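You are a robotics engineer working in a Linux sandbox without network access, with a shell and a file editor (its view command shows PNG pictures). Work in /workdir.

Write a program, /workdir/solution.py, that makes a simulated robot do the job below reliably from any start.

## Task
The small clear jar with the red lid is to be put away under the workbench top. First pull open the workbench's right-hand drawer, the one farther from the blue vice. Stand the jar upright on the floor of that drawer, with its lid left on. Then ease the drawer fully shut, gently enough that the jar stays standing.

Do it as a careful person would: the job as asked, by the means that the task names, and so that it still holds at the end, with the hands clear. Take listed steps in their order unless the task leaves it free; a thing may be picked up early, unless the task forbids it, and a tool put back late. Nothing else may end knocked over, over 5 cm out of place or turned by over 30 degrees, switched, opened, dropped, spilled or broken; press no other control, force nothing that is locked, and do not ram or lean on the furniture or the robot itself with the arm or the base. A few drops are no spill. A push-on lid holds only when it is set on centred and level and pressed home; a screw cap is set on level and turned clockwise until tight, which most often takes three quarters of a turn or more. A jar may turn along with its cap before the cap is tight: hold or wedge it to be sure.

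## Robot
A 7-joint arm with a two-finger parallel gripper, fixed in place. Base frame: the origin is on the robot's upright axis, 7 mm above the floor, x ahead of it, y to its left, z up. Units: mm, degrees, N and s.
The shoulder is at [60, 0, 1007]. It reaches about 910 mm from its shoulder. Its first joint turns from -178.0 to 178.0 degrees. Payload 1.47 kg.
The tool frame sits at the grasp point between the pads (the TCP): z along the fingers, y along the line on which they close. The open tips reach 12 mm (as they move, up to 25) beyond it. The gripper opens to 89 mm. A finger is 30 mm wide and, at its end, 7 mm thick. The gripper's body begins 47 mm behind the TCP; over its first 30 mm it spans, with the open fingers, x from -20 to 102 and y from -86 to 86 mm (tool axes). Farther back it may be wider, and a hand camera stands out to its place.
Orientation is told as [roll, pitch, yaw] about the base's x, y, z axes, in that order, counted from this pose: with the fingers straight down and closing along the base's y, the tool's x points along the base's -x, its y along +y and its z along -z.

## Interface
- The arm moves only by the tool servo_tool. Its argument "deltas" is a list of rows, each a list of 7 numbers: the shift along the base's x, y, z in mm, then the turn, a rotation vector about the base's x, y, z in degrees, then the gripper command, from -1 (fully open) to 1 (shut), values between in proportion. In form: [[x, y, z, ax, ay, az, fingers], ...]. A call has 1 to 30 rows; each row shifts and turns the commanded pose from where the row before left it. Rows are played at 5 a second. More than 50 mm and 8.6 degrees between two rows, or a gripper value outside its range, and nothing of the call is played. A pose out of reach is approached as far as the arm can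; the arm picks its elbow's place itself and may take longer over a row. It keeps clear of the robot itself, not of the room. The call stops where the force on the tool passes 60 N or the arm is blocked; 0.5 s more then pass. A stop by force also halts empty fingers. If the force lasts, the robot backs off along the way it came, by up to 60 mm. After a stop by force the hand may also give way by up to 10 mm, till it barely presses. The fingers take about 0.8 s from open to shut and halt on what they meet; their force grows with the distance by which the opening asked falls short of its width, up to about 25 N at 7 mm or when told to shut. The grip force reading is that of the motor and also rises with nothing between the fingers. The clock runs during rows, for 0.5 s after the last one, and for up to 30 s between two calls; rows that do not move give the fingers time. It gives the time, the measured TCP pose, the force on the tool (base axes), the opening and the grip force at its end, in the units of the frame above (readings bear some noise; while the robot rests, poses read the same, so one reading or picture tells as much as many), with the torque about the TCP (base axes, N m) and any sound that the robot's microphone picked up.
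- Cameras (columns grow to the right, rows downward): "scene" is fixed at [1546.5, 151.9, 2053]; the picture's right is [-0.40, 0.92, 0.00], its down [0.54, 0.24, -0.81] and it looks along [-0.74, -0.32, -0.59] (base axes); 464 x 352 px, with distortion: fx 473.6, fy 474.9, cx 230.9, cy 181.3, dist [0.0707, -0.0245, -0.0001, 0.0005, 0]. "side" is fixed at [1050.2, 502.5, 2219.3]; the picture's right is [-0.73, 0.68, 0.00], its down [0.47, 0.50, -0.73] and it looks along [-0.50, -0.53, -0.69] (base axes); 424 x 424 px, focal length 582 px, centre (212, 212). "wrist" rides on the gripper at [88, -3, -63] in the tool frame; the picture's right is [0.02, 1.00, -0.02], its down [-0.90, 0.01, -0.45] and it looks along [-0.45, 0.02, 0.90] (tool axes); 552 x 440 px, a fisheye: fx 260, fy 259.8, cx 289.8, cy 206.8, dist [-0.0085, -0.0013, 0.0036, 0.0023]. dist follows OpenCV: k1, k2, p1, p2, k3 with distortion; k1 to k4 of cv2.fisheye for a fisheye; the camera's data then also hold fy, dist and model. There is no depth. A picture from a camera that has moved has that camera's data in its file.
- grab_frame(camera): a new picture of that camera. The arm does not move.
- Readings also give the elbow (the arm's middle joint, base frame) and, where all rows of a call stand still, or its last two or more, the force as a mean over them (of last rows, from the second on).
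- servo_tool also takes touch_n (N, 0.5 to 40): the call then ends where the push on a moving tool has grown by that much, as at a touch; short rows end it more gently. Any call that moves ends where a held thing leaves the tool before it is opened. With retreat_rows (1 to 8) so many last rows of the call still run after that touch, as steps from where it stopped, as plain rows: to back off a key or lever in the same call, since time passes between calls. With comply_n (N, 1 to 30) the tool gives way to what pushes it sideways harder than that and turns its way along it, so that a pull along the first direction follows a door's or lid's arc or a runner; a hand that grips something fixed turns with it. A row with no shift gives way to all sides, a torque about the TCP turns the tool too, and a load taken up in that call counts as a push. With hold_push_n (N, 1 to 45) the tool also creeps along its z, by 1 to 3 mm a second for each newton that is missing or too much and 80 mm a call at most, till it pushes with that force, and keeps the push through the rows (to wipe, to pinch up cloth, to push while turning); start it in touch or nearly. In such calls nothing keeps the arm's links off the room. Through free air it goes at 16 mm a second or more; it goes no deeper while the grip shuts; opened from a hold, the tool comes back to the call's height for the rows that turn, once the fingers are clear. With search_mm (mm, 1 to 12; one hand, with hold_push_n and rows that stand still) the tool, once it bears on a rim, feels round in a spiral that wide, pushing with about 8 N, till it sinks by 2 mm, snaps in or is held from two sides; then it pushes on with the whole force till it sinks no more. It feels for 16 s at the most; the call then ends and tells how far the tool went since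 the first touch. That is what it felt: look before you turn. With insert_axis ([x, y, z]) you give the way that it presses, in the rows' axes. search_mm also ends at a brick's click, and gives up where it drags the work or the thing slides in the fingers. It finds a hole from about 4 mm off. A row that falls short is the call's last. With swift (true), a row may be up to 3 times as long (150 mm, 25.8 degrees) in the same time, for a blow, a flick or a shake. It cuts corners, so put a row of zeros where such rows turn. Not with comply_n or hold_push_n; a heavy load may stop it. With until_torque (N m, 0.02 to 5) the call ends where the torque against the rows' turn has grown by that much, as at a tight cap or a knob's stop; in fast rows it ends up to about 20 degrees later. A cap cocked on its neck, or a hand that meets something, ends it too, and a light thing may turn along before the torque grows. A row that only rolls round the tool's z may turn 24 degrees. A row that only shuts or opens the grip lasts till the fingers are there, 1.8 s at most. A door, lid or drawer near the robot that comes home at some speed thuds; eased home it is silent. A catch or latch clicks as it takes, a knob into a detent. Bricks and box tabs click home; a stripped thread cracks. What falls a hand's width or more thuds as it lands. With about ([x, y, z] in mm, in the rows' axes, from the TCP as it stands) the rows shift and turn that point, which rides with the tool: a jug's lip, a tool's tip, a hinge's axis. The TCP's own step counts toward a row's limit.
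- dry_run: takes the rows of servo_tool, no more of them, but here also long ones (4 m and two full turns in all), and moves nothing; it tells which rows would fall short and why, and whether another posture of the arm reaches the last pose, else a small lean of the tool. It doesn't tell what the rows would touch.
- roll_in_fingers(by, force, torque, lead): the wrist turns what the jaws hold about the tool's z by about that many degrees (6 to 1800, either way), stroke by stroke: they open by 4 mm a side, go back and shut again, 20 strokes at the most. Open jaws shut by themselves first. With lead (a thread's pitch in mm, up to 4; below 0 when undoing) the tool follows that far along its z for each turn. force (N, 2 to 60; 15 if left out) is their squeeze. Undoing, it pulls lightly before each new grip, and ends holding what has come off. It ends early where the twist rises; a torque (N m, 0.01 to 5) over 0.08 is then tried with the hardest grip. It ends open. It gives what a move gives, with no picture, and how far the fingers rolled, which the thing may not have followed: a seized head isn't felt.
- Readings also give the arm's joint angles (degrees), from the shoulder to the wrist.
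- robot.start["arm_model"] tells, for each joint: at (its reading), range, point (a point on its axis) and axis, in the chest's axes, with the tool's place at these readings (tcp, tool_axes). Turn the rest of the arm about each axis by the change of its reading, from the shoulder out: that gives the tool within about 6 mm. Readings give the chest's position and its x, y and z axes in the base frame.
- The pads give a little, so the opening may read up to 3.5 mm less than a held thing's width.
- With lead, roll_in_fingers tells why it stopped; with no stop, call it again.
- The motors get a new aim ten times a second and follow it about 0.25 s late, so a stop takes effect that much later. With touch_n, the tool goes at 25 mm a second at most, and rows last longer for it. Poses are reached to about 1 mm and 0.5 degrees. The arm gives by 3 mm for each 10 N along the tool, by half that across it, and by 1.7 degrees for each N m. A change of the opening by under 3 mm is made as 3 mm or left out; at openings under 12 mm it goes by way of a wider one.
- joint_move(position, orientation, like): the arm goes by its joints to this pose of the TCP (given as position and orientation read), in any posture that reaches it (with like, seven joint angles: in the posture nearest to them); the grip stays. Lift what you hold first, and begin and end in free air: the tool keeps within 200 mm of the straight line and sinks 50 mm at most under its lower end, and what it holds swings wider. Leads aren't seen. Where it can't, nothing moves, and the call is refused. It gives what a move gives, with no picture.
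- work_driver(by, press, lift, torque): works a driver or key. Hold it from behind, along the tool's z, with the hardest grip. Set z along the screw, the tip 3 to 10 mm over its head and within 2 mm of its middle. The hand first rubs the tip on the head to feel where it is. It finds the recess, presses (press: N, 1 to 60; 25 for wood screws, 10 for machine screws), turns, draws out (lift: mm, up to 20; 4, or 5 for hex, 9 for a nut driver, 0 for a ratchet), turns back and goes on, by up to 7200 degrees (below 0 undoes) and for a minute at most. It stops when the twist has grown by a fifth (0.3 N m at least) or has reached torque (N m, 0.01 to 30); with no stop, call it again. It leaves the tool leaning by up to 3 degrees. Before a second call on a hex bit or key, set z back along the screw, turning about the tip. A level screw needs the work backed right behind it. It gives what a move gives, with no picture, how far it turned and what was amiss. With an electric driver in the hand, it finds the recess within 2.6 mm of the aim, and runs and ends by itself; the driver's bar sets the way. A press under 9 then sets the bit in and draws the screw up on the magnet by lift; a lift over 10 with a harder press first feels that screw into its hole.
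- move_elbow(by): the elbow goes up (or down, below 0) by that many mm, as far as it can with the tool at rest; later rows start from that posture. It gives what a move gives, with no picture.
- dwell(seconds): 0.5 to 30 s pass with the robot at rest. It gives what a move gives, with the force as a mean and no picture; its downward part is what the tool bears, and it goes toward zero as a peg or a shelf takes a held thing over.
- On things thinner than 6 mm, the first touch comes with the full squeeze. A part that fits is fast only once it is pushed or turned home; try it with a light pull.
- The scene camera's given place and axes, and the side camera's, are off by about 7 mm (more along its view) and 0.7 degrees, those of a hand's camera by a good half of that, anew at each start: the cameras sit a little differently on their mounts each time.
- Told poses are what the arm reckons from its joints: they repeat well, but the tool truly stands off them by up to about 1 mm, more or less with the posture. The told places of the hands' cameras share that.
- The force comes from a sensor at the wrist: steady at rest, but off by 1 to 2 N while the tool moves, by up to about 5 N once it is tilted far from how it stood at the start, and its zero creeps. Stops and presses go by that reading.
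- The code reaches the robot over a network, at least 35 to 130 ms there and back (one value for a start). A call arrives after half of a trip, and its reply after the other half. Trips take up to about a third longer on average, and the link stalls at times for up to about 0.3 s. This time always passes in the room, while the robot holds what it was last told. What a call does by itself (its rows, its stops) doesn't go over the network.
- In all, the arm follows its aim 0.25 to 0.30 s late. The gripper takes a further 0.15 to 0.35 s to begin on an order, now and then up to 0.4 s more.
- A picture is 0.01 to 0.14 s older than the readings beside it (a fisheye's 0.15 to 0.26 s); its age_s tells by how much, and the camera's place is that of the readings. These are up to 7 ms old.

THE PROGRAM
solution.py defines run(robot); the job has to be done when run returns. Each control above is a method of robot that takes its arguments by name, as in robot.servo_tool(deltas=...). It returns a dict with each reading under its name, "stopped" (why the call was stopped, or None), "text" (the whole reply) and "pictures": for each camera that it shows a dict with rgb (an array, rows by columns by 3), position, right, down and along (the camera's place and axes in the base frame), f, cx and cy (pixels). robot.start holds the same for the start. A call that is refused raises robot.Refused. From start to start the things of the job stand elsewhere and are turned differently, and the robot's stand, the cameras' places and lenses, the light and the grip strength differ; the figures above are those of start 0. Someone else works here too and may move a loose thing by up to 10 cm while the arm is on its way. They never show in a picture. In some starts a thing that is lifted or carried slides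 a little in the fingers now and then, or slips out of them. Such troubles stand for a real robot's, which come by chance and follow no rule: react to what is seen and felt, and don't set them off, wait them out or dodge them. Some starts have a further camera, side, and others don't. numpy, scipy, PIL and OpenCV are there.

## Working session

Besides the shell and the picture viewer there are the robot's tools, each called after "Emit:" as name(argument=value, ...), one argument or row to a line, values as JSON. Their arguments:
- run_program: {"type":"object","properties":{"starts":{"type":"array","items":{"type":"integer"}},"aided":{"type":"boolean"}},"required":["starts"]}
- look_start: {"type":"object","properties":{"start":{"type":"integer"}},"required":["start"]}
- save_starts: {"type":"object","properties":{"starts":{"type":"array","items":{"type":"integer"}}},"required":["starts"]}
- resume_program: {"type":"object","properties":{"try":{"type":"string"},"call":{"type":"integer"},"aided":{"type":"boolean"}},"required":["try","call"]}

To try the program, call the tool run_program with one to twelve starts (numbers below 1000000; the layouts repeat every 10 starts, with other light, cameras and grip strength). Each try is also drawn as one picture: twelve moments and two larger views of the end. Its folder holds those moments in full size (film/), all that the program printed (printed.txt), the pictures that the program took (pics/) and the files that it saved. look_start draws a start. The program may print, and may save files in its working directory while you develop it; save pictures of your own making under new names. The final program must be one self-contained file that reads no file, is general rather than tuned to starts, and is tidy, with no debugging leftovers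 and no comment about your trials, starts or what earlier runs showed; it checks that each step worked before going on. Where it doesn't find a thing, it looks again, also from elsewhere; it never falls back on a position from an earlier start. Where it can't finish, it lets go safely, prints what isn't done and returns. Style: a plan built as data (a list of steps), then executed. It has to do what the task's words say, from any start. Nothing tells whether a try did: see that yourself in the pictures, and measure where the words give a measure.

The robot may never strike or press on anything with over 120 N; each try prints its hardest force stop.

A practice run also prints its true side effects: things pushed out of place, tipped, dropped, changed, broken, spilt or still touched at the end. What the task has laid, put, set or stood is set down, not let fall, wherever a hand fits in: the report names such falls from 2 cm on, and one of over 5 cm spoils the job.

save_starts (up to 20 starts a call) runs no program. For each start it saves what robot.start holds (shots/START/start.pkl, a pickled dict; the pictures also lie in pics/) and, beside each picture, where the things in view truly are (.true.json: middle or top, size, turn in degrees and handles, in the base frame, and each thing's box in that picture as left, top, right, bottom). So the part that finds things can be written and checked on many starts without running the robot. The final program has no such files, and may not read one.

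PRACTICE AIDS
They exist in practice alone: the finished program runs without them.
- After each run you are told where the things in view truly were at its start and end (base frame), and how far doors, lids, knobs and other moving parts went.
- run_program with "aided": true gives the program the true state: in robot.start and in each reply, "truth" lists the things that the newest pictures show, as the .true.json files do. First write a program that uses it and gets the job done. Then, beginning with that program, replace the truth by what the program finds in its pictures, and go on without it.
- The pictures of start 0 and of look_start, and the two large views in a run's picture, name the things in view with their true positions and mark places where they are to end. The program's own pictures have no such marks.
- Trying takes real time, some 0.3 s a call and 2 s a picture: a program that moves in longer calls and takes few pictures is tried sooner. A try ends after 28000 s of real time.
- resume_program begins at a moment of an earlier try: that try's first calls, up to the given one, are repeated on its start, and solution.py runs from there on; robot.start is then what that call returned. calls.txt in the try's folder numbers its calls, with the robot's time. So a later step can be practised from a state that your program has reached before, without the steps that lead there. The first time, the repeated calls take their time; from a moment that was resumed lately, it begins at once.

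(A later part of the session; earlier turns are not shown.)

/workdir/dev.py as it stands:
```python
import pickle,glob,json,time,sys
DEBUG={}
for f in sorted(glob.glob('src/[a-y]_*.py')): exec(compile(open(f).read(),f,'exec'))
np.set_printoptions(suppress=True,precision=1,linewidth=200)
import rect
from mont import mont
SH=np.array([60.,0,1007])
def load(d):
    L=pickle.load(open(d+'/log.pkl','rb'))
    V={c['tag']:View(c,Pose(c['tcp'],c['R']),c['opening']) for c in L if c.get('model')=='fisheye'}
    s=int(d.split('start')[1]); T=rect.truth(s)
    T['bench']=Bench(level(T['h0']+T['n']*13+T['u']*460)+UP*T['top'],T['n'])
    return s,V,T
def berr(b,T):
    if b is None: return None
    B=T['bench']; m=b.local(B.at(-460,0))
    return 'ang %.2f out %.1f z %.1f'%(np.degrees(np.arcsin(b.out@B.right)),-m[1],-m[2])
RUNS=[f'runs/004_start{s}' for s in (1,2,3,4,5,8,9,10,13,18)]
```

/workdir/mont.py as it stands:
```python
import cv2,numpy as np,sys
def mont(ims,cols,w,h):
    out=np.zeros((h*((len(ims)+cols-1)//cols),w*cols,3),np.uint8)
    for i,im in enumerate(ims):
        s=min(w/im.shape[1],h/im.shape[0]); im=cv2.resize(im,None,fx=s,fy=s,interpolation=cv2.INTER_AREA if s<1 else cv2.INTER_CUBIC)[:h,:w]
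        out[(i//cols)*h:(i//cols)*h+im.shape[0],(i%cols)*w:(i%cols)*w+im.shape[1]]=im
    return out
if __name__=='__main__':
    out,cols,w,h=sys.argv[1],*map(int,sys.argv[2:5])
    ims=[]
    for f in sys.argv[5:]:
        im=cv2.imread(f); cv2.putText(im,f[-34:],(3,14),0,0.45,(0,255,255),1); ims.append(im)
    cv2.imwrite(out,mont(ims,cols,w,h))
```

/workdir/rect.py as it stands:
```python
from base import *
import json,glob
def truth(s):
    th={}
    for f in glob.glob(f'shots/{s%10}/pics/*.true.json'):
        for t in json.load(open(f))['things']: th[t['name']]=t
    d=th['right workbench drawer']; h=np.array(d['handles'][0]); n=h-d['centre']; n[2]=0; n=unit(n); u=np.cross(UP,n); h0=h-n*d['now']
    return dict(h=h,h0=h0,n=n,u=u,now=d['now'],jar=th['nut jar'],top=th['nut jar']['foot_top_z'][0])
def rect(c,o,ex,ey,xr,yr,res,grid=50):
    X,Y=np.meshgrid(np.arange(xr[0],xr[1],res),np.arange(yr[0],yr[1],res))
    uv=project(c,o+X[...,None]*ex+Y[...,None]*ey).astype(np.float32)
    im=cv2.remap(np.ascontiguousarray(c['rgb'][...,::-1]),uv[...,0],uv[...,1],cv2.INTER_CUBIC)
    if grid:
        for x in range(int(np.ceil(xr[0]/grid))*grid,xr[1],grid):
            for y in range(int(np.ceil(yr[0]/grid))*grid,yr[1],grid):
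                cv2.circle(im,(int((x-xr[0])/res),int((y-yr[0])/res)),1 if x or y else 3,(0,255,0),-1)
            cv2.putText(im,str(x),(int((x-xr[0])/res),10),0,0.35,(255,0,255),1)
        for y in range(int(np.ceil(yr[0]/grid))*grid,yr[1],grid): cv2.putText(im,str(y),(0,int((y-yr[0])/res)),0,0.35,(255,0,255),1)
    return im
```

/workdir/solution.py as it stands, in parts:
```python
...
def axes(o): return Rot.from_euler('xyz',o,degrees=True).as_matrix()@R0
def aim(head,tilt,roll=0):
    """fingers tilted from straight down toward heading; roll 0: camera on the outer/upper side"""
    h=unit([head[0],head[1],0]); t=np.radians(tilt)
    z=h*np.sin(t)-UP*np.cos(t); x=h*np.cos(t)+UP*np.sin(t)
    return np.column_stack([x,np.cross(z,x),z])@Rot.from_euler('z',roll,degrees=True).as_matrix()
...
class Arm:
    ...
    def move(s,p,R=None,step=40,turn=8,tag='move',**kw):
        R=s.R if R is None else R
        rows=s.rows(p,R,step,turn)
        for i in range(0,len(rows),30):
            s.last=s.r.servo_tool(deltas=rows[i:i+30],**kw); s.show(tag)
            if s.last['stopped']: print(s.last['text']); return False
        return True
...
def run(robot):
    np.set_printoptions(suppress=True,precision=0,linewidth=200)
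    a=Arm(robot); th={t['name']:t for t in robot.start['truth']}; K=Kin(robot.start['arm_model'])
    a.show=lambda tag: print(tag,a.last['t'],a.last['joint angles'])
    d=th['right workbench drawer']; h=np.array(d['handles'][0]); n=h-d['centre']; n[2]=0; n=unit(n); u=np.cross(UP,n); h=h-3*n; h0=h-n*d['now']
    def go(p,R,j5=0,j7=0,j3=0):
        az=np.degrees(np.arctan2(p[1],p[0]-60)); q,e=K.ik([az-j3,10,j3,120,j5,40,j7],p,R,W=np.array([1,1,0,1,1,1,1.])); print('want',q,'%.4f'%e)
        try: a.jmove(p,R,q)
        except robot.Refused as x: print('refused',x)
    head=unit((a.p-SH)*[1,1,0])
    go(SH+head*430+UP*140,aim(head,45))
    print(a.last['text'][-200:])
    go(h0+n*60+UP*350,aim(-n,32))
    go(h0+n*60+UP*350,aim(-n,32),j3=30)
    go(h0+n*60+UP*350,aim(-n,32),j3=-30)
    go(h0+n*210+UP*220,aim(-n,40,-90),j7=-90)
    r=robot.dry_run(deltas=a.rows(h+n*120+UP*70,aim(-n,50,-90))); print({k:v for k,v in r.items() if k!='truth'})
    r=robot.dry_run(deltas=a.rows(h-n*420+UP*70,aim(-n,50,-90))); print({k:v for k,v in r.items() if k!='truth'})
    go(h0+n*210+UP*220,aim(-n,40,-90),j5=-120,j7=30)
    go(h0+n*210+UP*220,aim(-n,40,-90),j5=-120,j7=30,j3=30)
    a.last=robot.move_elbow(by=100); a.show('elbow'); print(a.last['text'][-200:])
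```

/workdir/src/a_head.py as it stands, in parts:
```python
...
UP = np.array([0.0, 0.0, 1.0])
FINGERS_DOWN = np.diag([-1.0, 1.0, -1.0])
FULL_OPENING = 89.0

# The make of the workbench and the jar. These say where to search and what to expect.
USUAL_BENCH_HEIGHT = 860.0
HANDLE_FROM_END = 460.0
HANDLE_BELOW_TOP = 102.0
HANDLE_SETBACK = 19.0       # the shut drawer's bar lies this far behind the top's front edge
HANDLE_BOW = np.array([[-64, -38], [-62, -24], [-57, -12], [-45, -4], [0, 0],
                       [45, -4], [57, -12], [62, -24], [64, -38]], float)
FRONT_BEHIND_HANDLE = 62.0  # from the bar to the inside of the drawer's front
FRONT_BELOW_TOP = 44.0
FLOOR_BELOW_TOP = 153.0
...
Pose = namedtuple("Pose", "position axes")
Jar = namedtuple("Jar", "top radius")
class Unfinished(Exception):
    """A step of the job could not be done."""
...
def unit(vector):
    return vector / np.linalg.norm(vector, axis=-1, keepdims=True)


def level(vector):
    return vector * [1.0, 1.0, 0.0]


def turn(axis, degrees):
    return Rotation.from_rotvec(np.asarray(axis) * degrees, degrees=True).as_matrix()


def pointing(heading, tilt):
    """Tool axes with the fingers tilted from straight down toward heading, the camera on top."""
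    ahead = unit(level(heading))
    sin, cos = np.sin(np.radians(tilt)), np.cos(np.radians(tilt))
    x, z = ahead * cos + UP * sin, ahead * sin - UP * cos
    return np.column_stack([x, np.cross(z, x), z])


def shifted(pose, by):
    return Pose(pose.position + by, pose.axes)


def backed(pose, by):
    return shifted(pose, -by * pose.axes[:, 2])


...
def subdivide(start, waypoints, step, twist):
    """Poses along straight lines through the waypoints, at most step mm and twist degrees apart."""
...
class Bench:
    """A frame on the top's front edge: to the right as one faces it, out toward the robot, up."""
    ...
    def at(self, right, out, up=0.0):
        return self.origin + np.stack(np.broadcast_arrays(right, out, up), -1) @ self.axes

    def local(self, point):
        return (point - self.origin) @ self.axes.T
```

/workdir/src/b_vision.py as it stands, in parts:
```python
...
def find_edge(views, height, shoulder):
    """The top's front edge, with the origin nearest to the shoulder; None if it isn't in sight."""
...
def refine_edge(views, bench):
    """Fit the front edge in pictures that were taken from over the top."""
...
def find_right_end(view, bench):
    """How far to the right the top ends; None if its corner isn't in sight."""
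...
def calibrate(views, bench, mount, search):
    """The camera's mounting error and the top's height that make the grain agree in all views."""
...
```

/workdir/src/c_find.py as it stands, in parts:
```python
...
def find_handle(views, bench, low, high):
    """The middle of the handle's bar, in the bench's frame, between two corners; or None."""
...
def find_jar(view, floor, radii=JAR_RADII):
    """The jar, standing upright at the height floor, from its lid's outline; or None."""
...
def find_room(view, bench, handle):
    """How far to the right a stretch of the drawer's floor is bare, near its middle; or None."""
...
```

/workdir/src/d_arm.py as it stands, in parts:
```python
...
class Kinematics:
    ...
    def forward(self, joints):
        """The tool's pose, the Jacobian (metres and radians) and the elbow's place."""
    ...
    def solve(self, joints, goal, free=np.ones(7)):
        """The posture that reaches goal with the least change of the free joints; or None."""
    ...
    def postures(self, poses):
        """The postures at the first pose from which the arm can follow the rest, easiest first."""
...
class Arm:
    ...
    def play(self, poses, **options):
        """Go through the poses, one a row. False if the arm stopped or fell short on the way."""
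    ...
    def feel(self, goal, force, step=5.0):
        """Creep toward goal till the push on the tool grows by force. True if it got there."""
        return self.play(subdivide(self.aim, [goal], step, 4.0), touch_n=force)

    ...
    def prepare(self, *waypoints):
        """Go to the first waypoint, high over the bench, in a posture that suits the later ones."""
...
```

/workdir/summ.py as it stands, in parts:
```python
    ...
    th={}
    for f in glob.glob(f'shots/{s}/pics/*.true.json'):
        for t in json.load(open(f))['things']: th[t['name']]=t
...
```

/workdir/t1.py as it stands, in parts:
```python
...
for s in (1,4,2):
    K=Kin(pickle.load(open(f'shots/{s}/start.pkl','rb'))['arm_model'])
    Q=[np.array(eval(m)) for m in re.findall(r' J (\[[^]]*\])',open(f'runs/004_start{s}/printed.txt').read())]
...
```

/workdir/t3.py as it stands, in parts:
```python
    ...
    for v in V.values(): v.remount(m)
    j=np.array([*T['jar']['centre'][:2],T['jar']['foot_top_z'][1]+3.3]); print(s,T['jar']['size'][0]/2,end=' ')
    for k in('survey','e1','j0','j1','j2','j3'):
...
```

```bash
cd /workdir && python3 - <<'E'
p='src/a_head.py'; s=open(p).read()
s=s.replace("""[[-64, -38], [-62, -24], [-57, -12], [-45, -4], [0, 0],
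                       [45, -4], [57, -12], [62, -24], [64, -38]]""","""[[-67, -38], [-65, -24], [-60, -12], [-47, -4], [0, 0],
                       [47, -4], [60, -12], [65, -24], [67, -38]]""")
s=s.replace("""FULL_OPENING = 89.0
""","""FULL_OPENING = 89.0
HAND_OUTLINE = np.array([[-38, -200], [-58, -125], [-58, -85], [-20, -47], [-15, 20], [15, 20],
                         [20, -47], [102, -52], [102, -80], [38, -200]], float)  # in the tool's x and z
""")
open(p,'w').write(s)
E
cat > src/e_job.py <<'E'


# ---------------------------------------------------------------- the job

class Job:
    """What is known so far, and the steps. A step raises Unfinished if its check fails."""

    def __init__(self, robot):
        self.arm = Arm(robot)
        self.shoulder = self.arm.model.shoulder
        self.mount = np.zeros(6)
        self.views = []         # pictures of the top, for measuring it
        self.bench = None
        self.handle = None      # the middle of the bar, in the bench's frame
        self.room = None        # how far to the right the jar is to stand
        self.jar = None

    def look(self, pose):
        self.arm.move(pose)
        return self.arm.look(self.mount)

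    # Poses

    def facing(self, right, out, up, tilt, rolled=False):
        """The fingers tilted toward the bench; rolled, they close across the handle's bar."""
        return Pose(self.bench.at(right, out, up), pointing(-self.bench.out, tilt) @ turn(UP, -90.0 * rolled))

    def on_handle(self, out):
        """The grip on the bar: nearly level under the top's overhang, steeper as it comes out."""
        tilt = np.interp(out + HANDLE_SETBACK, [10, 90, 200], [78, 50, 30])
        return backed(self.facing(self.handle[0], out, self.handle[2], tilt, rolled=True), 7.0)

    def stroke(self, to):
        return [self.on_handle(out) for out in np.linspace(self.handle[1], to, 16)]

    def over_handle(self):
        return self.facing(self.handle[0], 190.0, 120.0, 35.0, rolled=True)

    def over_drawer(self):
        return self.facing(self.handle[0], 150.0, 140.0, 32.0)

    def hub(self, rolled=False):
        return self.facing(-HANDLE_FROM_END + 60.0, 80.0, 230.0, 25.0, rolled)

    def on_jar(self):
        """The grip under the lid, as steep as the arm's reach allows."""
        point = self.jar.top - UP * 33.0
        away, rise = np.linalg.norm(level(point - self.shoulder)), point[2] - self.shoulder[2]
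        for tilt in range(26, 72, 2):
            sin, cos = np.sin(np.radians(tilt)), np.cos(np.radians(tilt))
            if np.hypot(away - 255 * sin - 76 * cos, rise + 255 * cos - 76 * sin) < 622:
                break
        return backed(Pose(point, pointing(point - self.shoulder, tilt)), 8.0)

    def wide_open(self):
        """How far out the bar can come before the arm is cramped."""
        return np.clip(self.bench.local(self.shoulder)[1] - 330.0, 260.0, 320.0)

    # Steps

    def find_bench(self):
        start = self.arm.pose.position
        self.arm.play(subdivide(self.arm.aim, [shifted(self.arm.aim, UP * max(1130.0 - start[2], 0))], 40, 8))
        for swing in (0, -50, 50, -100, 100):
            heading = turn(UP, swing) @ unit(level(start - self.shoulder))
            pose = Pose(self.shoulder + 500.0 * heading + 140.0 * UP, pointing(heading, 40.0))
            self.arm.prepare(pose)
            self.views = [self.arm.look(self.mount)]
            self.bench = find_edge(self.views, USUAL_BENCH_HEIGHT, self.shoulder)
            if self.bench:
                return
        raise Unfinished("the workbench is not in sight")

    def find_corner(self):
        for right in (50.0, 200.0, -120.0, 330.0):
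            view = self.look(self.facing(right, 10.0, 250.0, 32.0))
            rough = find_edge([view], self.bench.origin[2], self.shoulder)
            edge = rough and refine_edge([view], rough)
            end = edge and find_right_end(view, edge)
            if end is not None:
                self.views.append(view)
                self.bench = Bench(edge.at(end, 0.0), edge.out)
                return
        raise Unfinished("the workbench's right-hand end is not in sight")

    def measure_bench(self):
        poses = [self.facing(-300.0, 10.0, 210.0, 26.0), self.facing(-520.0, 10.0, 250.0, 34.0),
                 self.facing(-HANDLE_FROM_END, 0.0, 200.0, 22.0, rolled=True),
                 self.facing(-HANDLE_FROM_END, 150.0, 160.0, 40.0, rolled=True)]
        self.arm.prepare(*poses)
        views = [self.look(pose) for pose in poses]
        for search in (24.0, 6.0):
            fit = calibrate(views + self.views, self.bench, self.mount, search)
            if fit is None:
                raise Unfinished("the pictures of the top don't agree")
            self.mount, self.bench = fit
        self.bench = refine_edge(views[:2], self.bench)
        self.handle = np.array([-HANDLE_FROM_END, -HANDLE_SETBACK, -HANDLE_BELOW_TOP])
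        DEBUG['print']('BENCH', self.bench.origin, self.bench.out, self.mount, DEBUG['agree'], DEBUG['med'])

    def see_handle(self, views, leeway):
        found = find_handle(views, self.bench, self.handle - leeway[0], self.handle + leeway[-1])
        DEBUG['print']('HANDLE', found, found is not None and self.bench.at(*found), DEBUG['ev'])
        if found is None:
            raise Unfinished("the drawer's handle is not in sight")
        return found

    def take_handle(self, to):
        """Find the bar and grip it, in a posture that can slide it that far out."""
        near = backed(self.on_handle(self.handle[1]), 60.0)
        self.arm.prepare(self.hub(rolled=True), self.over_handle(), near, *self.stroke(to),
                         backed(self.on_handle(to), 35.0))
        self.arm.grip(FULL_OPENING)
        views = [self.look(self.over_handle())]
        self.handle = self.see_handle(views, [[60, self.handle[1] + 30, 0], [60, 340 - self.handle[1], 0]])
        views.append(self.look(backed(self.on_handle(self.handle[1]), 110.0)))
        self.arm.grip(32.0)
        views.append(self.look(backed(self.on_handle(self.handle[1]), 50.0)))
        self.handle = self.see_handle(views, [[12, 15, 6]])
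        self.arm.feel(self.on_handle(self.handle[1]), 8.0)
        self.arm.grip(0.0)
        if not 6.0 < self.arm.opening < 18.0:
            raise Unfinished("the fingers missed the handle")

    def leave_handle(self):
        self.arm.grip(32.0)
        self.arm.move(backed(self.arm.aim, 40.0), step=15.0)
        self.handle = self.see_handle([self.arm.look(self.mount)], [[0, 36, 0]])

    def open_drawer(self):
        goal = self.wide_open()
        self.take_handle(goal)
        for part in np.array_split(np.arange(16), 4):
            self.arm.move(*[self.stroke(goal)[i] for i in part], step=10.0)
        self.handle[1] = goal
        self.leave_handle()
        if self.handle[1] < goal - 15.0:
            raise Unfinished("the drawer did not come out far enough")

    def choose_room(self):
        self.arm.move(self.over_handle(), self.hub(rolled=True))
        self.arm.grip(FULL_OPENING)
        self.arm.prepare(self.hub(), self.over_drawer())
        for aside in (0.0, 90.0, -90.0):
            view = self.look(shifted(self.over_drawer(), aside * self.bench.right))
            self.room = find_room(view, self.bench, self.handle)
            DEBUG['print']('ROOM', self.room, DEBUG['clutter'])
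            if self.room is not None:
                return
        raise Unfinished("no bare place is in sight on the drawer's floor")

    def locate_jar(self):
        for aside in (60.0, 260.0, -140.0):
            view = self.look(self.facing(aside - HANDLE_FROM_END, 30.0, 230.0, 40.0))
            self.jar = find_jar(view, self.bench.origin[2])
            DEBUG['print']('JAR', self.jar, DEBUG['err'])
            if self.jar:
                return
        raise Unfinished("the jar is not in sight")

    def in_drawer(self, grip):
        """Where that grip stands the jar on the drawer's floor, midway between edge and front."""
        tilt = np.degrees(np.arccos(-grip.axes[2, 2]))
        up = self.bench.local(grip.position)[2] - FLOOR_BELOW_TOP
        pose = self.facing(self.room, 0.0, up, tilt)
        outline = np.linspace(HAND_OUTLINE[:-1], HAND_OUTLINE[1:], 12).reshape(-1, 2)
        _, outs, ups = self.bench.local(pose.position + outline @ pose.axes[:, ::2].T).T
        least = max(-outs[ups < 15.0].min(), self.jar.radius + 8.0)
        most = self.handle[1] - FRONT_BEHIND_HANDLE - outs[ups < 15.0 - FRONT_BELOW_TOP].max()
        DEBUG['print']('GAP', tilt, least, most)
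        return shifted(pose, self.bench.out * (least + most) / 2)

    def pick_jar(self):
        grip = self.on_jar()
        place = self.in_drawer(grip)
        self.arm.prepare(self.hub(), backed(grip, 90.0), grip, shifted(place, UP * (FLOOR_BELOW_TOP + 35.0)),
                         place, backed(place, 70.0))
        self.arm.move(shifted(backed(grip, 90.0), 40.0 * UP))
        for _ in range(5):
            before = self.jar
            self.jar = find_jar(self.look(backed(self.on_jar(), 90.0)), self.bench.origin[2])
            DEBUG['print']('JAR', self.jar, DEBUG['err'])
            if self.jar is None:
                raise Unfinished("the jar is no longer where it was")
            if np.linalg.norm(self.jar.top - before.top) < 6.0:
                break
        if not self.arm.feel(self.on_jar(), 6.0):
            raise Unfinished("the hand touched something on its way to the jar")
        self.arm.look(self.mount)
        self.arm.grip(0.0)
        if abs(self.arm.opening - 2 * self.jar.radius) > 8.0:
            raise Unfinished("the fingers missed the jar")

    def set_jar_down(self):
        place = self.in_drawer(self.arm.aim)
        self.arm.move(shifted(self.arm.aim, 35.0 * UP), shifted(place, UP * (FLOOR_BELOW_TOP + 35.0)),
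                      shifted(place, 30.0 * UP), step=16.0)
        self.arm.feel(shifted(place, -15.0 * UP), 4.0, step=3.0)
        DEBUG['print']('DOWN', self.arm.pose.position[2] - place.position[2])
        self.arm.look(self.mount)
        if self.arm.opening < self.jar.radius:
            raise Unfinished("the jar slipped out of the fingers")
        self.arm.grip(FULL_OPENING)
        self.arm.move(backed(self.arm.aim, 70.0), step=15.0)

    def check_jar(self):
        for aside in (0.0, 90.0, -90.0):
            view = self.look(shifted(self.over_drawer(), aside * self.bench.right))
            jar = find_jar(view, self.bench.origin[2] - FLOOR_BELOW_TOP)
            DEBUG['print']('JAR', jar, DEBUG['err'])
            if jar:
                return
        raise Unfinished("the jar is not seen standing in the drawer")

    def shut_drawer(self):
        self.arm.move(self.hub())
        self.take_handle(-HANDLE_SETBACK)
        self.arm.move(*self.stroke(15.0 - HANDLE_SETBACK), step=7.0)
        for force in (15.0, 15.0, 15.0):
            self.arm.feel(shifted(self.arm.aim, -40.0 * self.bench.out), force, step=2.0)
            if "click" in self.arm.heard:
                break
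        self.handle[1] = -HANDLE_SETBACK
        self.leave_handle()
        if self.handle[1] > 12.0 - HANDLE_SETBACK:
            raise Unfinished("the drawer stopped short of shut")

    def withdraw(self):
        if self.handle is None:
            return
        self.arm.grip(min(self.arm.opening + 25, FULL_OPENING))
        self.arm.move(backed(self.arm.aim, 50.0), step=15.0)
        self.arm.move(shifted(self.arm.aim, UP * (200.0 - self.bench.local(self.arm.aim.position)[2])))


Step = namedtuple("Step", "name action retry_from")

PLAN = [
    Step("find the workbench", Job.find_bench, Job.find_bench),
    Step("find its right-hand end", Job.find_corner, Job.find_bench),
    Step("measure its top", Job.measure_bench, Job.find_bench),
    Step("pull the right-hand drawer open", Job.open_drawer, Job.open_drawer),
    Step("find room in the drawer", Job.choose_room, Job.open_drawer),
    Step("find the jar", Job.locate_jar, Job.locate_jar),
    Step("take hold of the jar", Job.pick_jar, Job.locate_jar),
    Step("set the jar down in the drawer", Job.set_jar_down, Job.locate_jar),
    Step("see that the jar stands there", Job.check_jar, Job.locate_jar),
    Step("ease the drawer shut", Job.shut_drawer, Job.shut_drawer),
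    Step("take the hand away", Job.withdraw, Job.withdraw),
]
ATTEMPTS = 3


def run(robot):
    job, index = Job(robot), 0
    actions, failures = [step.action for step in PLAN], [0] * len(PLAN)
    while index < len(PLAN):
        step = PLAN[index]
        DEBUG['step'](step.name, job)
        try:
            step.action(job)
            index += 1
        except (Unfinished, robot.Refused) as reason:
            print(f"Could not {step.name}: {reason}.")
            job.withdraw()
            failures[index] += 1
            if failures[index] == ATTEMPTS:
                print("Not done: " + "; ".join(later.name for later in PLAN[index:]) + ".")
                return
            index = actions.index(step.retry_from)
    print("Done: the jar stands in the right-hand drawer, and the drawer is shut.")
E
cat > src/z_debug.py <<'E'


import pickle, traceback
np.set_printoptions(suppress=True, precision=1, linewidth=250)
LOG = []
def _show(arm, batch, options):
    l = arm.reading
    print('  t', l['t'], len(batch), 'p', DEBUG['job'].bench.local(arm.pose.position) if DEBUG['job'].bench else l['position'], 'err', arm.pose.position - batch[-1].position, 'F', DEBUG['job'].bench.axes @ l['force'] if DEBUG['job'].bench else l['force'], 'op', l['opening'], l['finger_force'],
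          'J', np.round(l['joint angles']).astype(int), options or '', (l['stopped'] or '')[:150], l.get('heard', ''), *[x for x in l['text'].split('\n') if x.split(':')[0] not in ('t','position','orientation','force','moment','opening','finger_force','joint angles','elbow','chest position','chest axes','heard') and not x.startswith(('joints allow','stopped','force'))])
def _snap(arm, picture):
    c = dict(picture); c['rgb'] = np.array(c['rgb']); job = DEBUG['job']
    c.update(tag='%d %s' % (len(LOG), DEBUG['name']), tcp=arm.pose.position, R=arm.pose.axes, opening=arm.opening, mount=job.mount, bench=job.bench and (job.bench.origin, job.bench.out), handle=None if job.handle is None else job.handle.copy())
    print('  snap', len(LOG)); LOG.append(c)
def _step(name, job):
    DEBUG.update(name=name, job=job); print('STEP', name)
DEBUG = dict(show=_show, snap=_snap, step=_step, print=print)
_run = run
def run(robot):
    try: _run(robot)
    except Exception: traceback.print_exc(file=__import__('sys').stdout)
    finally:
        pickle.dump(LOG, open('log.pkl', 'wb')); print(' ' * 3000)
E
cat > build.sh <<'E'
#!/bin/sh
# build.sh dev | final
if [ "$1" = dev ]; then cat src/[a-z]_*.py > solution.py; else cat src/[a-y]_*.py | grep -v 'DEBUG' > solution.py; fi
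python3 -m py_compile solution.py && wc -l solution.py
E
sh build.sh dev
cat > sim.py <<'E'
from dev import *
DEBUG['print']=lambda *a:None
class R: pass
def mk(s):
    th={}
    for f in glob.glob(f'shots/{s}/pics/*.true.json'):
        for t in json.load(open(f))['things']: th[t['name']]=t
    d=th['right workbench drawer']; h=np.array(d['handles'][0]); n=unit(level(h-d['centre'])); u=np.cross(UP,n); h0=h-n*d['now']
    j=th['nut jar']; b=Bench(level(h0+n*16+u*460)+UP*j['foot_top_z'][0],n)
    r=R(); r.start=pickle.load(open(f'shots/{s}/start.pkl','rb')); J=Job(r); J.bench=b; J.handle=np.array([-460,-19+d['now'],-102.]); J.jar=Jar(np.array([*j['centre'][:2],j['foot_top_z'][1]+3]),32); J.room=-470
    return J
def ev(J,name,*w):
    t=time.time(); m=J.arm.model; poses=subdivide(w[0],w,35,12); P=m.postures(poses)
    out=''
    if P:
        q=P[0]; Q=[];S=[];E=[]
        for p in poses: q=m.solve(q,p); Q.append(q); f=m.forward(q); S.append(np.linalg.svd(f[1])[1][-1]); E.append(f[2][2])
        out=f'{np.min(Q,0).round()} {np.max(Q,0).round()} s{min(S):.3f} e{min(E):.0f}'
    print('  ',name,' '.join('%d:%.3g'%p for p in DEBUG['post'] if p[1]<1e9),'|',out,round(time.time()-t,1))
if __name__=='__main__':
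  for s in range(10):
    J=mk(s); to=J.wide_open(); print(s,to)
    ev(J,'open',J.hub(True),J.over_handle(),backed(J.on_handle(J.handle[1]),110),*J.stroke(to),backed(J.on_handle(to),40),J.over_handle())
    J.handle[1]=to; g=J.on_jar(); p=J.in_drawer(g)
    ev(J,'jar',J.hub(),backed(g,90),g,shifted(p,UP*190),p,backed(p,70),J.over_drawer())
    ev(J,'shut',J.hub(True),J.over_handle(),backed(J.on_handle(J.handle[1]),50),*J.stroke(-19),backed(J.on_handle(-19),90))
E
python3 sim.py
```

```text
860 solution.py
0 320.0
   open -75:308 -60:69.3 -45:14.9 -30:25.6 -15:106 0:5.7e+06 | [ -62.  -23.  -49.  107. -161.   -4.  -81.] [-25.  49. -12. 164.  -4.  65.  92.] s0.037 e1162 0.2
   jar -75:112 -60:45.8 -45:10.3 -30:3.4 -15:4.3 0:23.9 15:3.6 30:4.1 45:2 60:4.4 75:53.6 | [-127.  -10.    2.   54. -136.    6.    9.] [-79.  64.  46. 139.  -4.  48. 140.] s0.058 e1097 0.2
   shut -75:17.2 -60:19.4 -45:31.2 -30:69.8 | [ -62.  -23.  -75.  107. -161.   -5.  -80.] [ -7.  49. -12. 166.  -6.  63.  92.] s0.037 e1162 0.1
1 297.11198110069677
   open -45:465 -30:2e+03 45:2.16e+04 60:3.23e+03 | [ -39.  -27.  -45.  112. -169.   -1.  -82.] [ -3.  45. -11. 166.  -9.  69.  95.] s0.036 e1179 0.2
   jar -60:11.4 -45:102 -30:23.7 -15:2.6 0:0.8 15:1.5 30:2.9 45:10.5 60:97.9 | [-55. -17. -15.  64. -28.  -6.  -1.] [-32.  48.   0. 144.   2.  48.  36.] s0.069 e1163 0.2
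   shut -60:4.91e+04 -45:355 30:2.97e+07 45:2.17e+03 60:814 | [ -49.  -27.  -45.  112. -169.   -0.  -82.] [ -3.  44.  -4. 169.  -9.  69.  90.] s0.023 e1183 0.1
2 303.2931537308225
   open -75:2.14e+05 -60:4.67e+05 45:3.06e+03 | [ -16.  -31. -148.  109. -132.  -88. -135.] [164.  74.  45. 179.  57.  51.  42.] s0.020 e1044 0.2
   jar -60:100 -45:69.2 -30:13.1 -15:1.6 0:0.9 15:3.5 30:22.9 45:78.1 60:123 75:109 | [ 31. -18.  -1.  93.  -7.  -6. -10.] [ 39.  30.   7. 145.   5.  50.   7.] s0.065 e1235 0.2
   shut -60:1.08e+08 | [ -16.  -32.  -60.  109.  -79.  -84. -126.] [ 94.  74.  58. 181.  35.  50. -33.] s0.008 e1048 0.1
3 313.1677488559982
   open -60:3e+05 -45:109 -30:454 | [ -72.  -24.  -45.  109. -166.   -3.  -84.] [-40.  46. -10. 165.  -5.  67.  93.] s0.038 e1173 0.2
   jar -75:53.1 -60:6.5 -45:42 -30:18 -15:14.2 0:1.7 15:12.7 30:6.6 45:4.3 60:19.7 | [-87. -14. -29.  58. -35. -13.   1.] [-54.  54.   2. 142.  -1.  48.  45.] s0.055 e1138 0.2
   shut -75:2.15e+03 -60:142 -45:218 30:5.11e+05 45:826 60:150 75:834 | [ -66.  -25.  -60.  109. -167.   -3.  -82.] [-25.  47. -13. 167.  -8.  65.  94.] s0.039 e1171 0.2
4 320.0
   open -60:5.24e+03 -45:114 -30:54.9 | [ -96.  -20.  -30.  104. -162.   -4.  -89.] [-60.  33.   9. 166.  -0.  50.  75.] s0.023 e1225 0.1
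   jar -75:7.5 -60:14.2 -45:110 -30:8 -15:0.6 0:0.4 15:0.7 30:1.4 45:4.7 60:24.3 75:270 | [-91. -11. -11.  73. -21.  -3.   2.] [-75.  43.   4. 138.  -1.  50.  30.] s0.089 e1186 0.2
   shut -75:4.67e+04 -60:316 -45:943 30:3.76e+03 45:167 60:63.1 75:338 | [-152.  -29.    0.  102.   -4.  -82. -115.] [-73.  68.  60. 176.  62.  50. -86.] s0.030 e1067 0.2
5 319.7379036354405
   open -75:7.16e+03 -60:156 -45:22.3 -30:22 -15:2.26e+04 | [ -83.  -21.  -30.  107. -157.   -1.  -85.] [-51.  32.   6. 165.  -3.  49.  72.] s0.030 e1230 0.2
   jar -75:8.8 -60:14 -45:17 -30:58.6 -15:1 0:0.5 15:0.9 30:1.4 45:4.4 60:18.6 75:94.1 | [-82. -12. -15.  64. -28.  -4.   2.] [-63.  48.   4. 140.  -2.  49.  39.] s0.081 e1162 0.2
   shut -75:116 -60:65.7 -45:156 -30:957 45:622 60:70.9 75:68.9 | [ -65.  -24.  -60.  107. -165.   -4.  -83.] [-20.  46.  -9. 167.  -5.  64.  91.] s0.041 e1172 0.2
6 260.0
   open -45:55.1 | [ -24.  -44.  -55.  122. -165.    2.  -64.] [ 18.  42. -19. 173. -30.  72. 101.] s0.028 e1194 0.1
   jar -45:17.1 -30:36.9 -15:2.1 0:10.3 15:3.6 30:8.2 | [-37. -35. -44.  98. -50.  -8. -11.] [  4.  28. -15. 150.  17.  50.  54.] s0.053 e1241 0.1
   shut -45:31.4 -30:2.3e+04 | [ -23.  -42.  -45.  122. -163.    4.  -64.] [  9.  39. -12. 175. -30.  73.  95.] s0.036 e1202 0.1
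7 263.4578673071039
   open -60:553 -45:10 -30:7.7 -15:19.4 0:28.6 15:90.7 30:57.4 45:77 60:89.2 | [ -36.  -30.  -30.  116. -155.    6.  -72.] [  3.  28.   8. 166. -14.  51.  76.] s0.040 e1243 0.2
   jar -60:432 -45:25.9 -30:13.3 -15:1.7 0:0.6 15:1.3 30:1.4 45:9.5 | [-43. -22. -21.  66. -41.  -3.  -3.] [ -7.  47.   0. 145.   6.  50.  55.] s0.073 e1169 0.2
   shut -60:16.2 -45:11.9 -30:37.2 -15:4.18e+04 0:112 15:252 30:127 45:129 | [ -18.  -31.  -45.  116. -160.    4.  -67.] [ 21.  40.  -2. 167. -22.  70.  87.] s0.046 e1198 0.2
8 260.0
   open -60:0.6 -45:0.3 -30:0.2 -15:0.2 0:0.2 15:0.5 30:2.4 45:5.5 60:1.1 | [  43.  -12.  -15.  113. -105.   25.  -39.] [ 54.  29.  10. 145. -22.  58.  56.] s0.128 e1237 0.2
   jar -45:7 -30:62.3 -15:0.3 0:0.2 15:0.3 30:0.3 45:0.4 60:4.3 | [ 16.  -8. -22.  70. -40.  15.  -2.] [ 66.  44.   0. 130.   5.  58.  81.] s0.101 e1182 0.2
   shut -45:0.5 -30:0.3 -15:0.2 0:0.2 15:0.3 30:5.4 | [  34.  -12.   -0.  113. -125.   28.  -41.] [ 49.  45.  21. 145. -19.  72.  74.] s0.123 e1176 0.1
9 320.0
   open -75:210 -60:51.1 -45:166 -30:27.6 -15:72.5 0:773 | [ -77.  -16.  -37.  101. -163.   -6.  -84.] [-41.  49.  -2. 159.  -0.  64.  86.] s0.044 e1159 0.2
   jar -75:112 -60:12.1 -45:3 -30:2.8 -15:21.2 0:3.1 15:7.5 30:6.1 45:1.9 60:4.3 75:22.8 | [-129.   -7.    5.   55. -122.    5.   12.] [-89.  60.  45. 135.  -9.  50. 124.] s0.060 e1112 0.2
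   shut -75:64.3 -60:28.1 -45:47.8 -30:94.2 -15:610 | [ -74.  -18.  -62.  101. -163.   -7.  -88.] [-21.  49.  -5. 162.   6.  62.  87.] s0.041 e1158 0.1
```

```bash
cd /workdir && cat > sim2.py <<'E'
from sim import *
def best(J,*w):
    m=J.arm.model; P=m.postures(subdivide(w[0],w,35,12)); v=sorted(p[1] for p in DEBUG['post'])+[np.inf]*3; return '%.3g/%.3g'%(v[0],v[2])
for roll,L in [(-90,15),(-90,20),(-90,25),(-90,-25),(90,25),(90,-20)]:
  def facing(self, right, out, up, tilt, rolled=False):
    return Pose(self.bench.at(right, out, up), pointing(-self.bench.out, tilt) @ turn(UP, roll * rolled)@turn([0,1,0],-L*rolled))
  Job.facing=facing; A=[];B=[]
  for s in range(10):
    J=mk(s); to=J.wide_open()
    A.append(best(J,J.hub(True),J.over_handle(),backed(J.on_handle(J.handle[1]),110),*J.stroke(to),backed(J.on_handle(to),40),J.over_handle()))
    J.handle[1]=to
    B.append(best(J,J.hub(True),J.over_handle(),backed(J.on_handle(J.handle[1]),50),*J.stroke(-19),backed(J.on_handle(-19),90)))
  print(roll,L,J.bench.axes@J.on_handle(0).axes[:,2]); print('  ',*A); print('  ',*B)
E
python3 sim2.py
```

```text
-90 15 [ 0.3 -0.9 -0.3]
   0.5/0.6 1.1/1.3 4.1/38.2 0.9/1.1 0.8/1.3 0.7/0.8 1.5/2.5 0.4/0.5 0.1/0.1 0.5/0.6
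   0.5/0.6 1.3/1.6 7.4/8.5 1/1.2 1/1.2 0.9/1 1.9/2.9 0.5/0.5 0.2/0.2 0.5/0.6
-90 20 [ 0.3 -0.9 -0.2]
   0.3/0.4 0.6/0.7 2.5/3 0.5/0.5 0.5/0.5 0.4/0.5 0.7/0.9 0.3/0.3 0.1/0.1 0.3/0.4
   0.3/0.4 0.7/0.7 3.9/4.4 0.5/0.6 0.5/0.6 0.5/0.5 0.8/0.9 0.3/0.3 0.2/0.2 0.3/0.4
-90 25 [ 0.4 -0.9 -0.2]
   0.3/0.3 0.4/0.4 1.4/1.6 0.3/0.3 0.3/0.3 0.3/0.3 0.4/0.4 0.2/0.2 0.1/0.1 0.3/0.3
   0.3/0.3 0.4/0.4 1.9/2 0.3/0.4 0.3/0.4 0.3/0.3 0.4/0.4 0.2/0.2 0.2/0.3 0.3/0.4
-90 -25 [-0.4 -0.9 -0.2]
   7.62e+03/inf 61.4/inf inf/inf inf/inf 56.3/inf 1.43e+03/5.54e+04 inf/inf 263/7.96e+04 17.3/19.3 inf/inf
   1.39e+06/inf 47.4/inf inf/inf inf/inf inf/inf inf/inf inf/inf 2.65e+05/inf 40.9/92.2 inf/inf
90 25 [-0.4 -0.9 -0.2]
   2.6/6.3 1.6/2.7 1.1/1.2 1.9/4.1 1.3/1.6 1.5/2.7 11.9/256 2.4/13.3 17.6/134 2.2/7.2
   2.9/5 2.5/3.2 1.4/1.5 2.4/3.6 2/2.6 2.5/3.6 22.4/92.3 3.8/11.7 88.2/392 2.3/3.8
90 -20 [ 0.3 -0.9 -0.2]
   inf/inf 1.35e+06/inf 22.8/inf inf/inf inf/inf inf/inf inf/inf 40/inf 312/inf inf/inf
   inf/inf inf/inf 1.43e+04/inf inf/inf inf/inf inf/inf 286/inf inf/inf inf/inf inf/inf
```

```bash
cd /workdir && python3 - <<'E'
p='src/e_job.py'; s=open(p).read()
s=s.replace('''        """The fingers tilted toward the bench; rolled, they close across the handle's bar."""
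        return Pose(self.bench.at(right, out, up), pointing(-self.bench.out, tilt) @ turn(UP, -90.0 * rolled))
''','''        """The fingers tilted toward the bench.

        Rolled, they close across the handle's bar, with a lean that keeps the wrist from straightening.
        """
        axes = pointing(-self.bench.out, tilt)
        if rolled:
            axes = axes @ turn([0, 0, 1], -90.0) @ turn([0, 1, 0], -20.0)
        return Pose(self.bench.at(right, out, up), axes)
''')
s=s.replace("self.facing(self.handle[0], 190.0, 120.0, 35.0, rolled=True)","self.facing(self.handle[0] - 20.0, 190.0, 120.0, 35.0, rolled=True)")
open(p,'w').write(s)
E
sh build.sh dev
```

```text
866 solution.py
```

Emit:
run_program(
  starts=[20,22,26,28],
)

```text
start 20: the program ran to its end; ended at 138 s after 100 calls; force stops 0; side effects: none; picture: runs/006_start20/film.png
truly, at the start (base frame, mm): right workbench drawer middle [192.0, -897.0, 728.0], slid to 0.0 (shut 0.0, open 544.0); nut jar middle [285.0, -822.0, 893.0], turned 76.0 degrees
truly, at the end (base frame, mm): right workbench drawer middle [192.0, -897.0, 728.0], slid to 0.0 (shut 0.0, open 544.0); nut jar middle [188.0, -907.0, 740.0], turned 62.0 degrees; cross screwdriver middle [167.0, -913.0, 867.0], turned -12.0 degrees; jar lid middle [188.0, -907.0, 777.0], turned 62.0 degrees; hammer middle [469.0, -901.0, 868.0], turned -156.0 degrees
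truly, parts that move: right workbench drawer slides from 0 (shut) to 544 (open) mm: 0 at the start, 0 to 330.5 on the way, 0 at the end; started screw turns from 0 (shut) to 1656 (open) degrees: 0 at the start, 0 to 0 on the way, 0 at the end; started nail slides from 0 (shut) to 24 (open) mm: 0 at the start, 0 to 0 on the way, 0 at the end; parts scale tare button slides from 0 (shut) to 2 (open) mm: -0 at the start, -0 to -0 on the way, -0 at the end

start 22: the program ran to its end; ended at 141 s after 100 calls; force stops 0; side effects: none; picture: runs/006_start22/film.png
truly, at the start (base frame, mm): right workbench drawer middle [752.0, 548.0, 742.0], slid to 0.0 (shut 0.0, open 544.0); nut jar middle [590.0, 458.0, 907.0], turned -76.0 degrees
truly, at the end (base frame, mm): right workbench drawer middle [752.0, 548.0, 742.0], slid to -0.0 (shut 0.0, open 544.0); nut jar middle [717.0, 521.0, 754.0], turned -78.0 degrees; cross screwdriver middle [728.0, 557.0, 882.0], turned 168.0 degrees; jar lid middle [717.0, 521.0, 791.0], turned -78.0 degrees; hammer middle [623.0, 757.0, 882.0], turned -38.0 degrees; sanding block middle [885.0, 431.0, 882.0], turned -78.0 degrees
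truly, parts that move: right workbench drawer slides from 0 (shut) to 544 (open) mm: 0 at the start, 0 to 302.4 on the way, -0 at the end

start 26: the program ran to its end; ended at 137 s after 100 calls; force stops 0; side effects: none; picture: runs/006_start26/film.png
truly, at the start (base frame, mm): right workbench drawer middle [656.0, -560.0, 735.0], slid to 0.0 (shut 0.0, open 544.0); nut jar middle [453.0, -560.0, 903.0], turned 17.0 degrees; jar lid middle [453.0, -560.0, 943.0], turned 17.0 degrees; spent battery tub middle [336.0, -694.0, 895.0], turned -144.0 degrees
truly, at the end (base frame, mm): right workbench drawer middle [656.0, -560.0, 735.0], slid to 0.0 (shut 0.0, open 544.0); nut jar middle [620.0, -512.0, 750.0], turned 27.0 degrees; jar lid middle [620.0, -512.0, 790.0], turned 27.0 degrees; cross screwdriver middle [669.0, -611.0, 876.0], turned 30.0 degrees; hammer middle [910.0, -396.0, 875.0], turned -143.0 degrees
truly, parts that move: right workbench drawer slides from 0 (shut) to 544 (open) mm: 0 at the start, 0 to 271.5 on the way, 0 at the end

start 28: the program ran to its end; ended at 140 s after 101 calls; force stops 0; side effects: none; picture: runs/006_start28/film.png
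truly, at the start (base frame, mm): right workbench drawer middle [757.0, 276.0, 736.0], slid to 88.1 (shut 0.0, open 544.0); nut jar middle [805.0, 177.0, 905.0], turned -95.0 degrees
truly, at the end (base frame, mm): right workbench drawer middle [844.0, 266.0, 736.0], slid to 0.1 (shut 0.0, open 544.0); nut jar middle [789.0, 268.0, 752.0], turned -115.0 degrees; jar lid middle [789.0, 268.0, 793.0], turned -115.0 degrees; cross screwdriver middle [882.0, 263.0, 875.0], turned 117.0 degrees; hammer middle [912.0, 593.0, 875.0], turned -98.0 degrees
truly, parts that move: right workbench drawer slides from 0 (shut) to 544 (open) mm: 88.1 at the start, 0.1 to 277.2 on the way, 0.1 at the end; started screw turns from 0 (shut) to 1656 (open) degrees: 0 at the start, 0 to 0 on the way, 0 at the end; parts scale tare button slides from 0 (shut) to 2 (open) mm: -0 at the start, -0 to -0 on the way, -0 at the end
```

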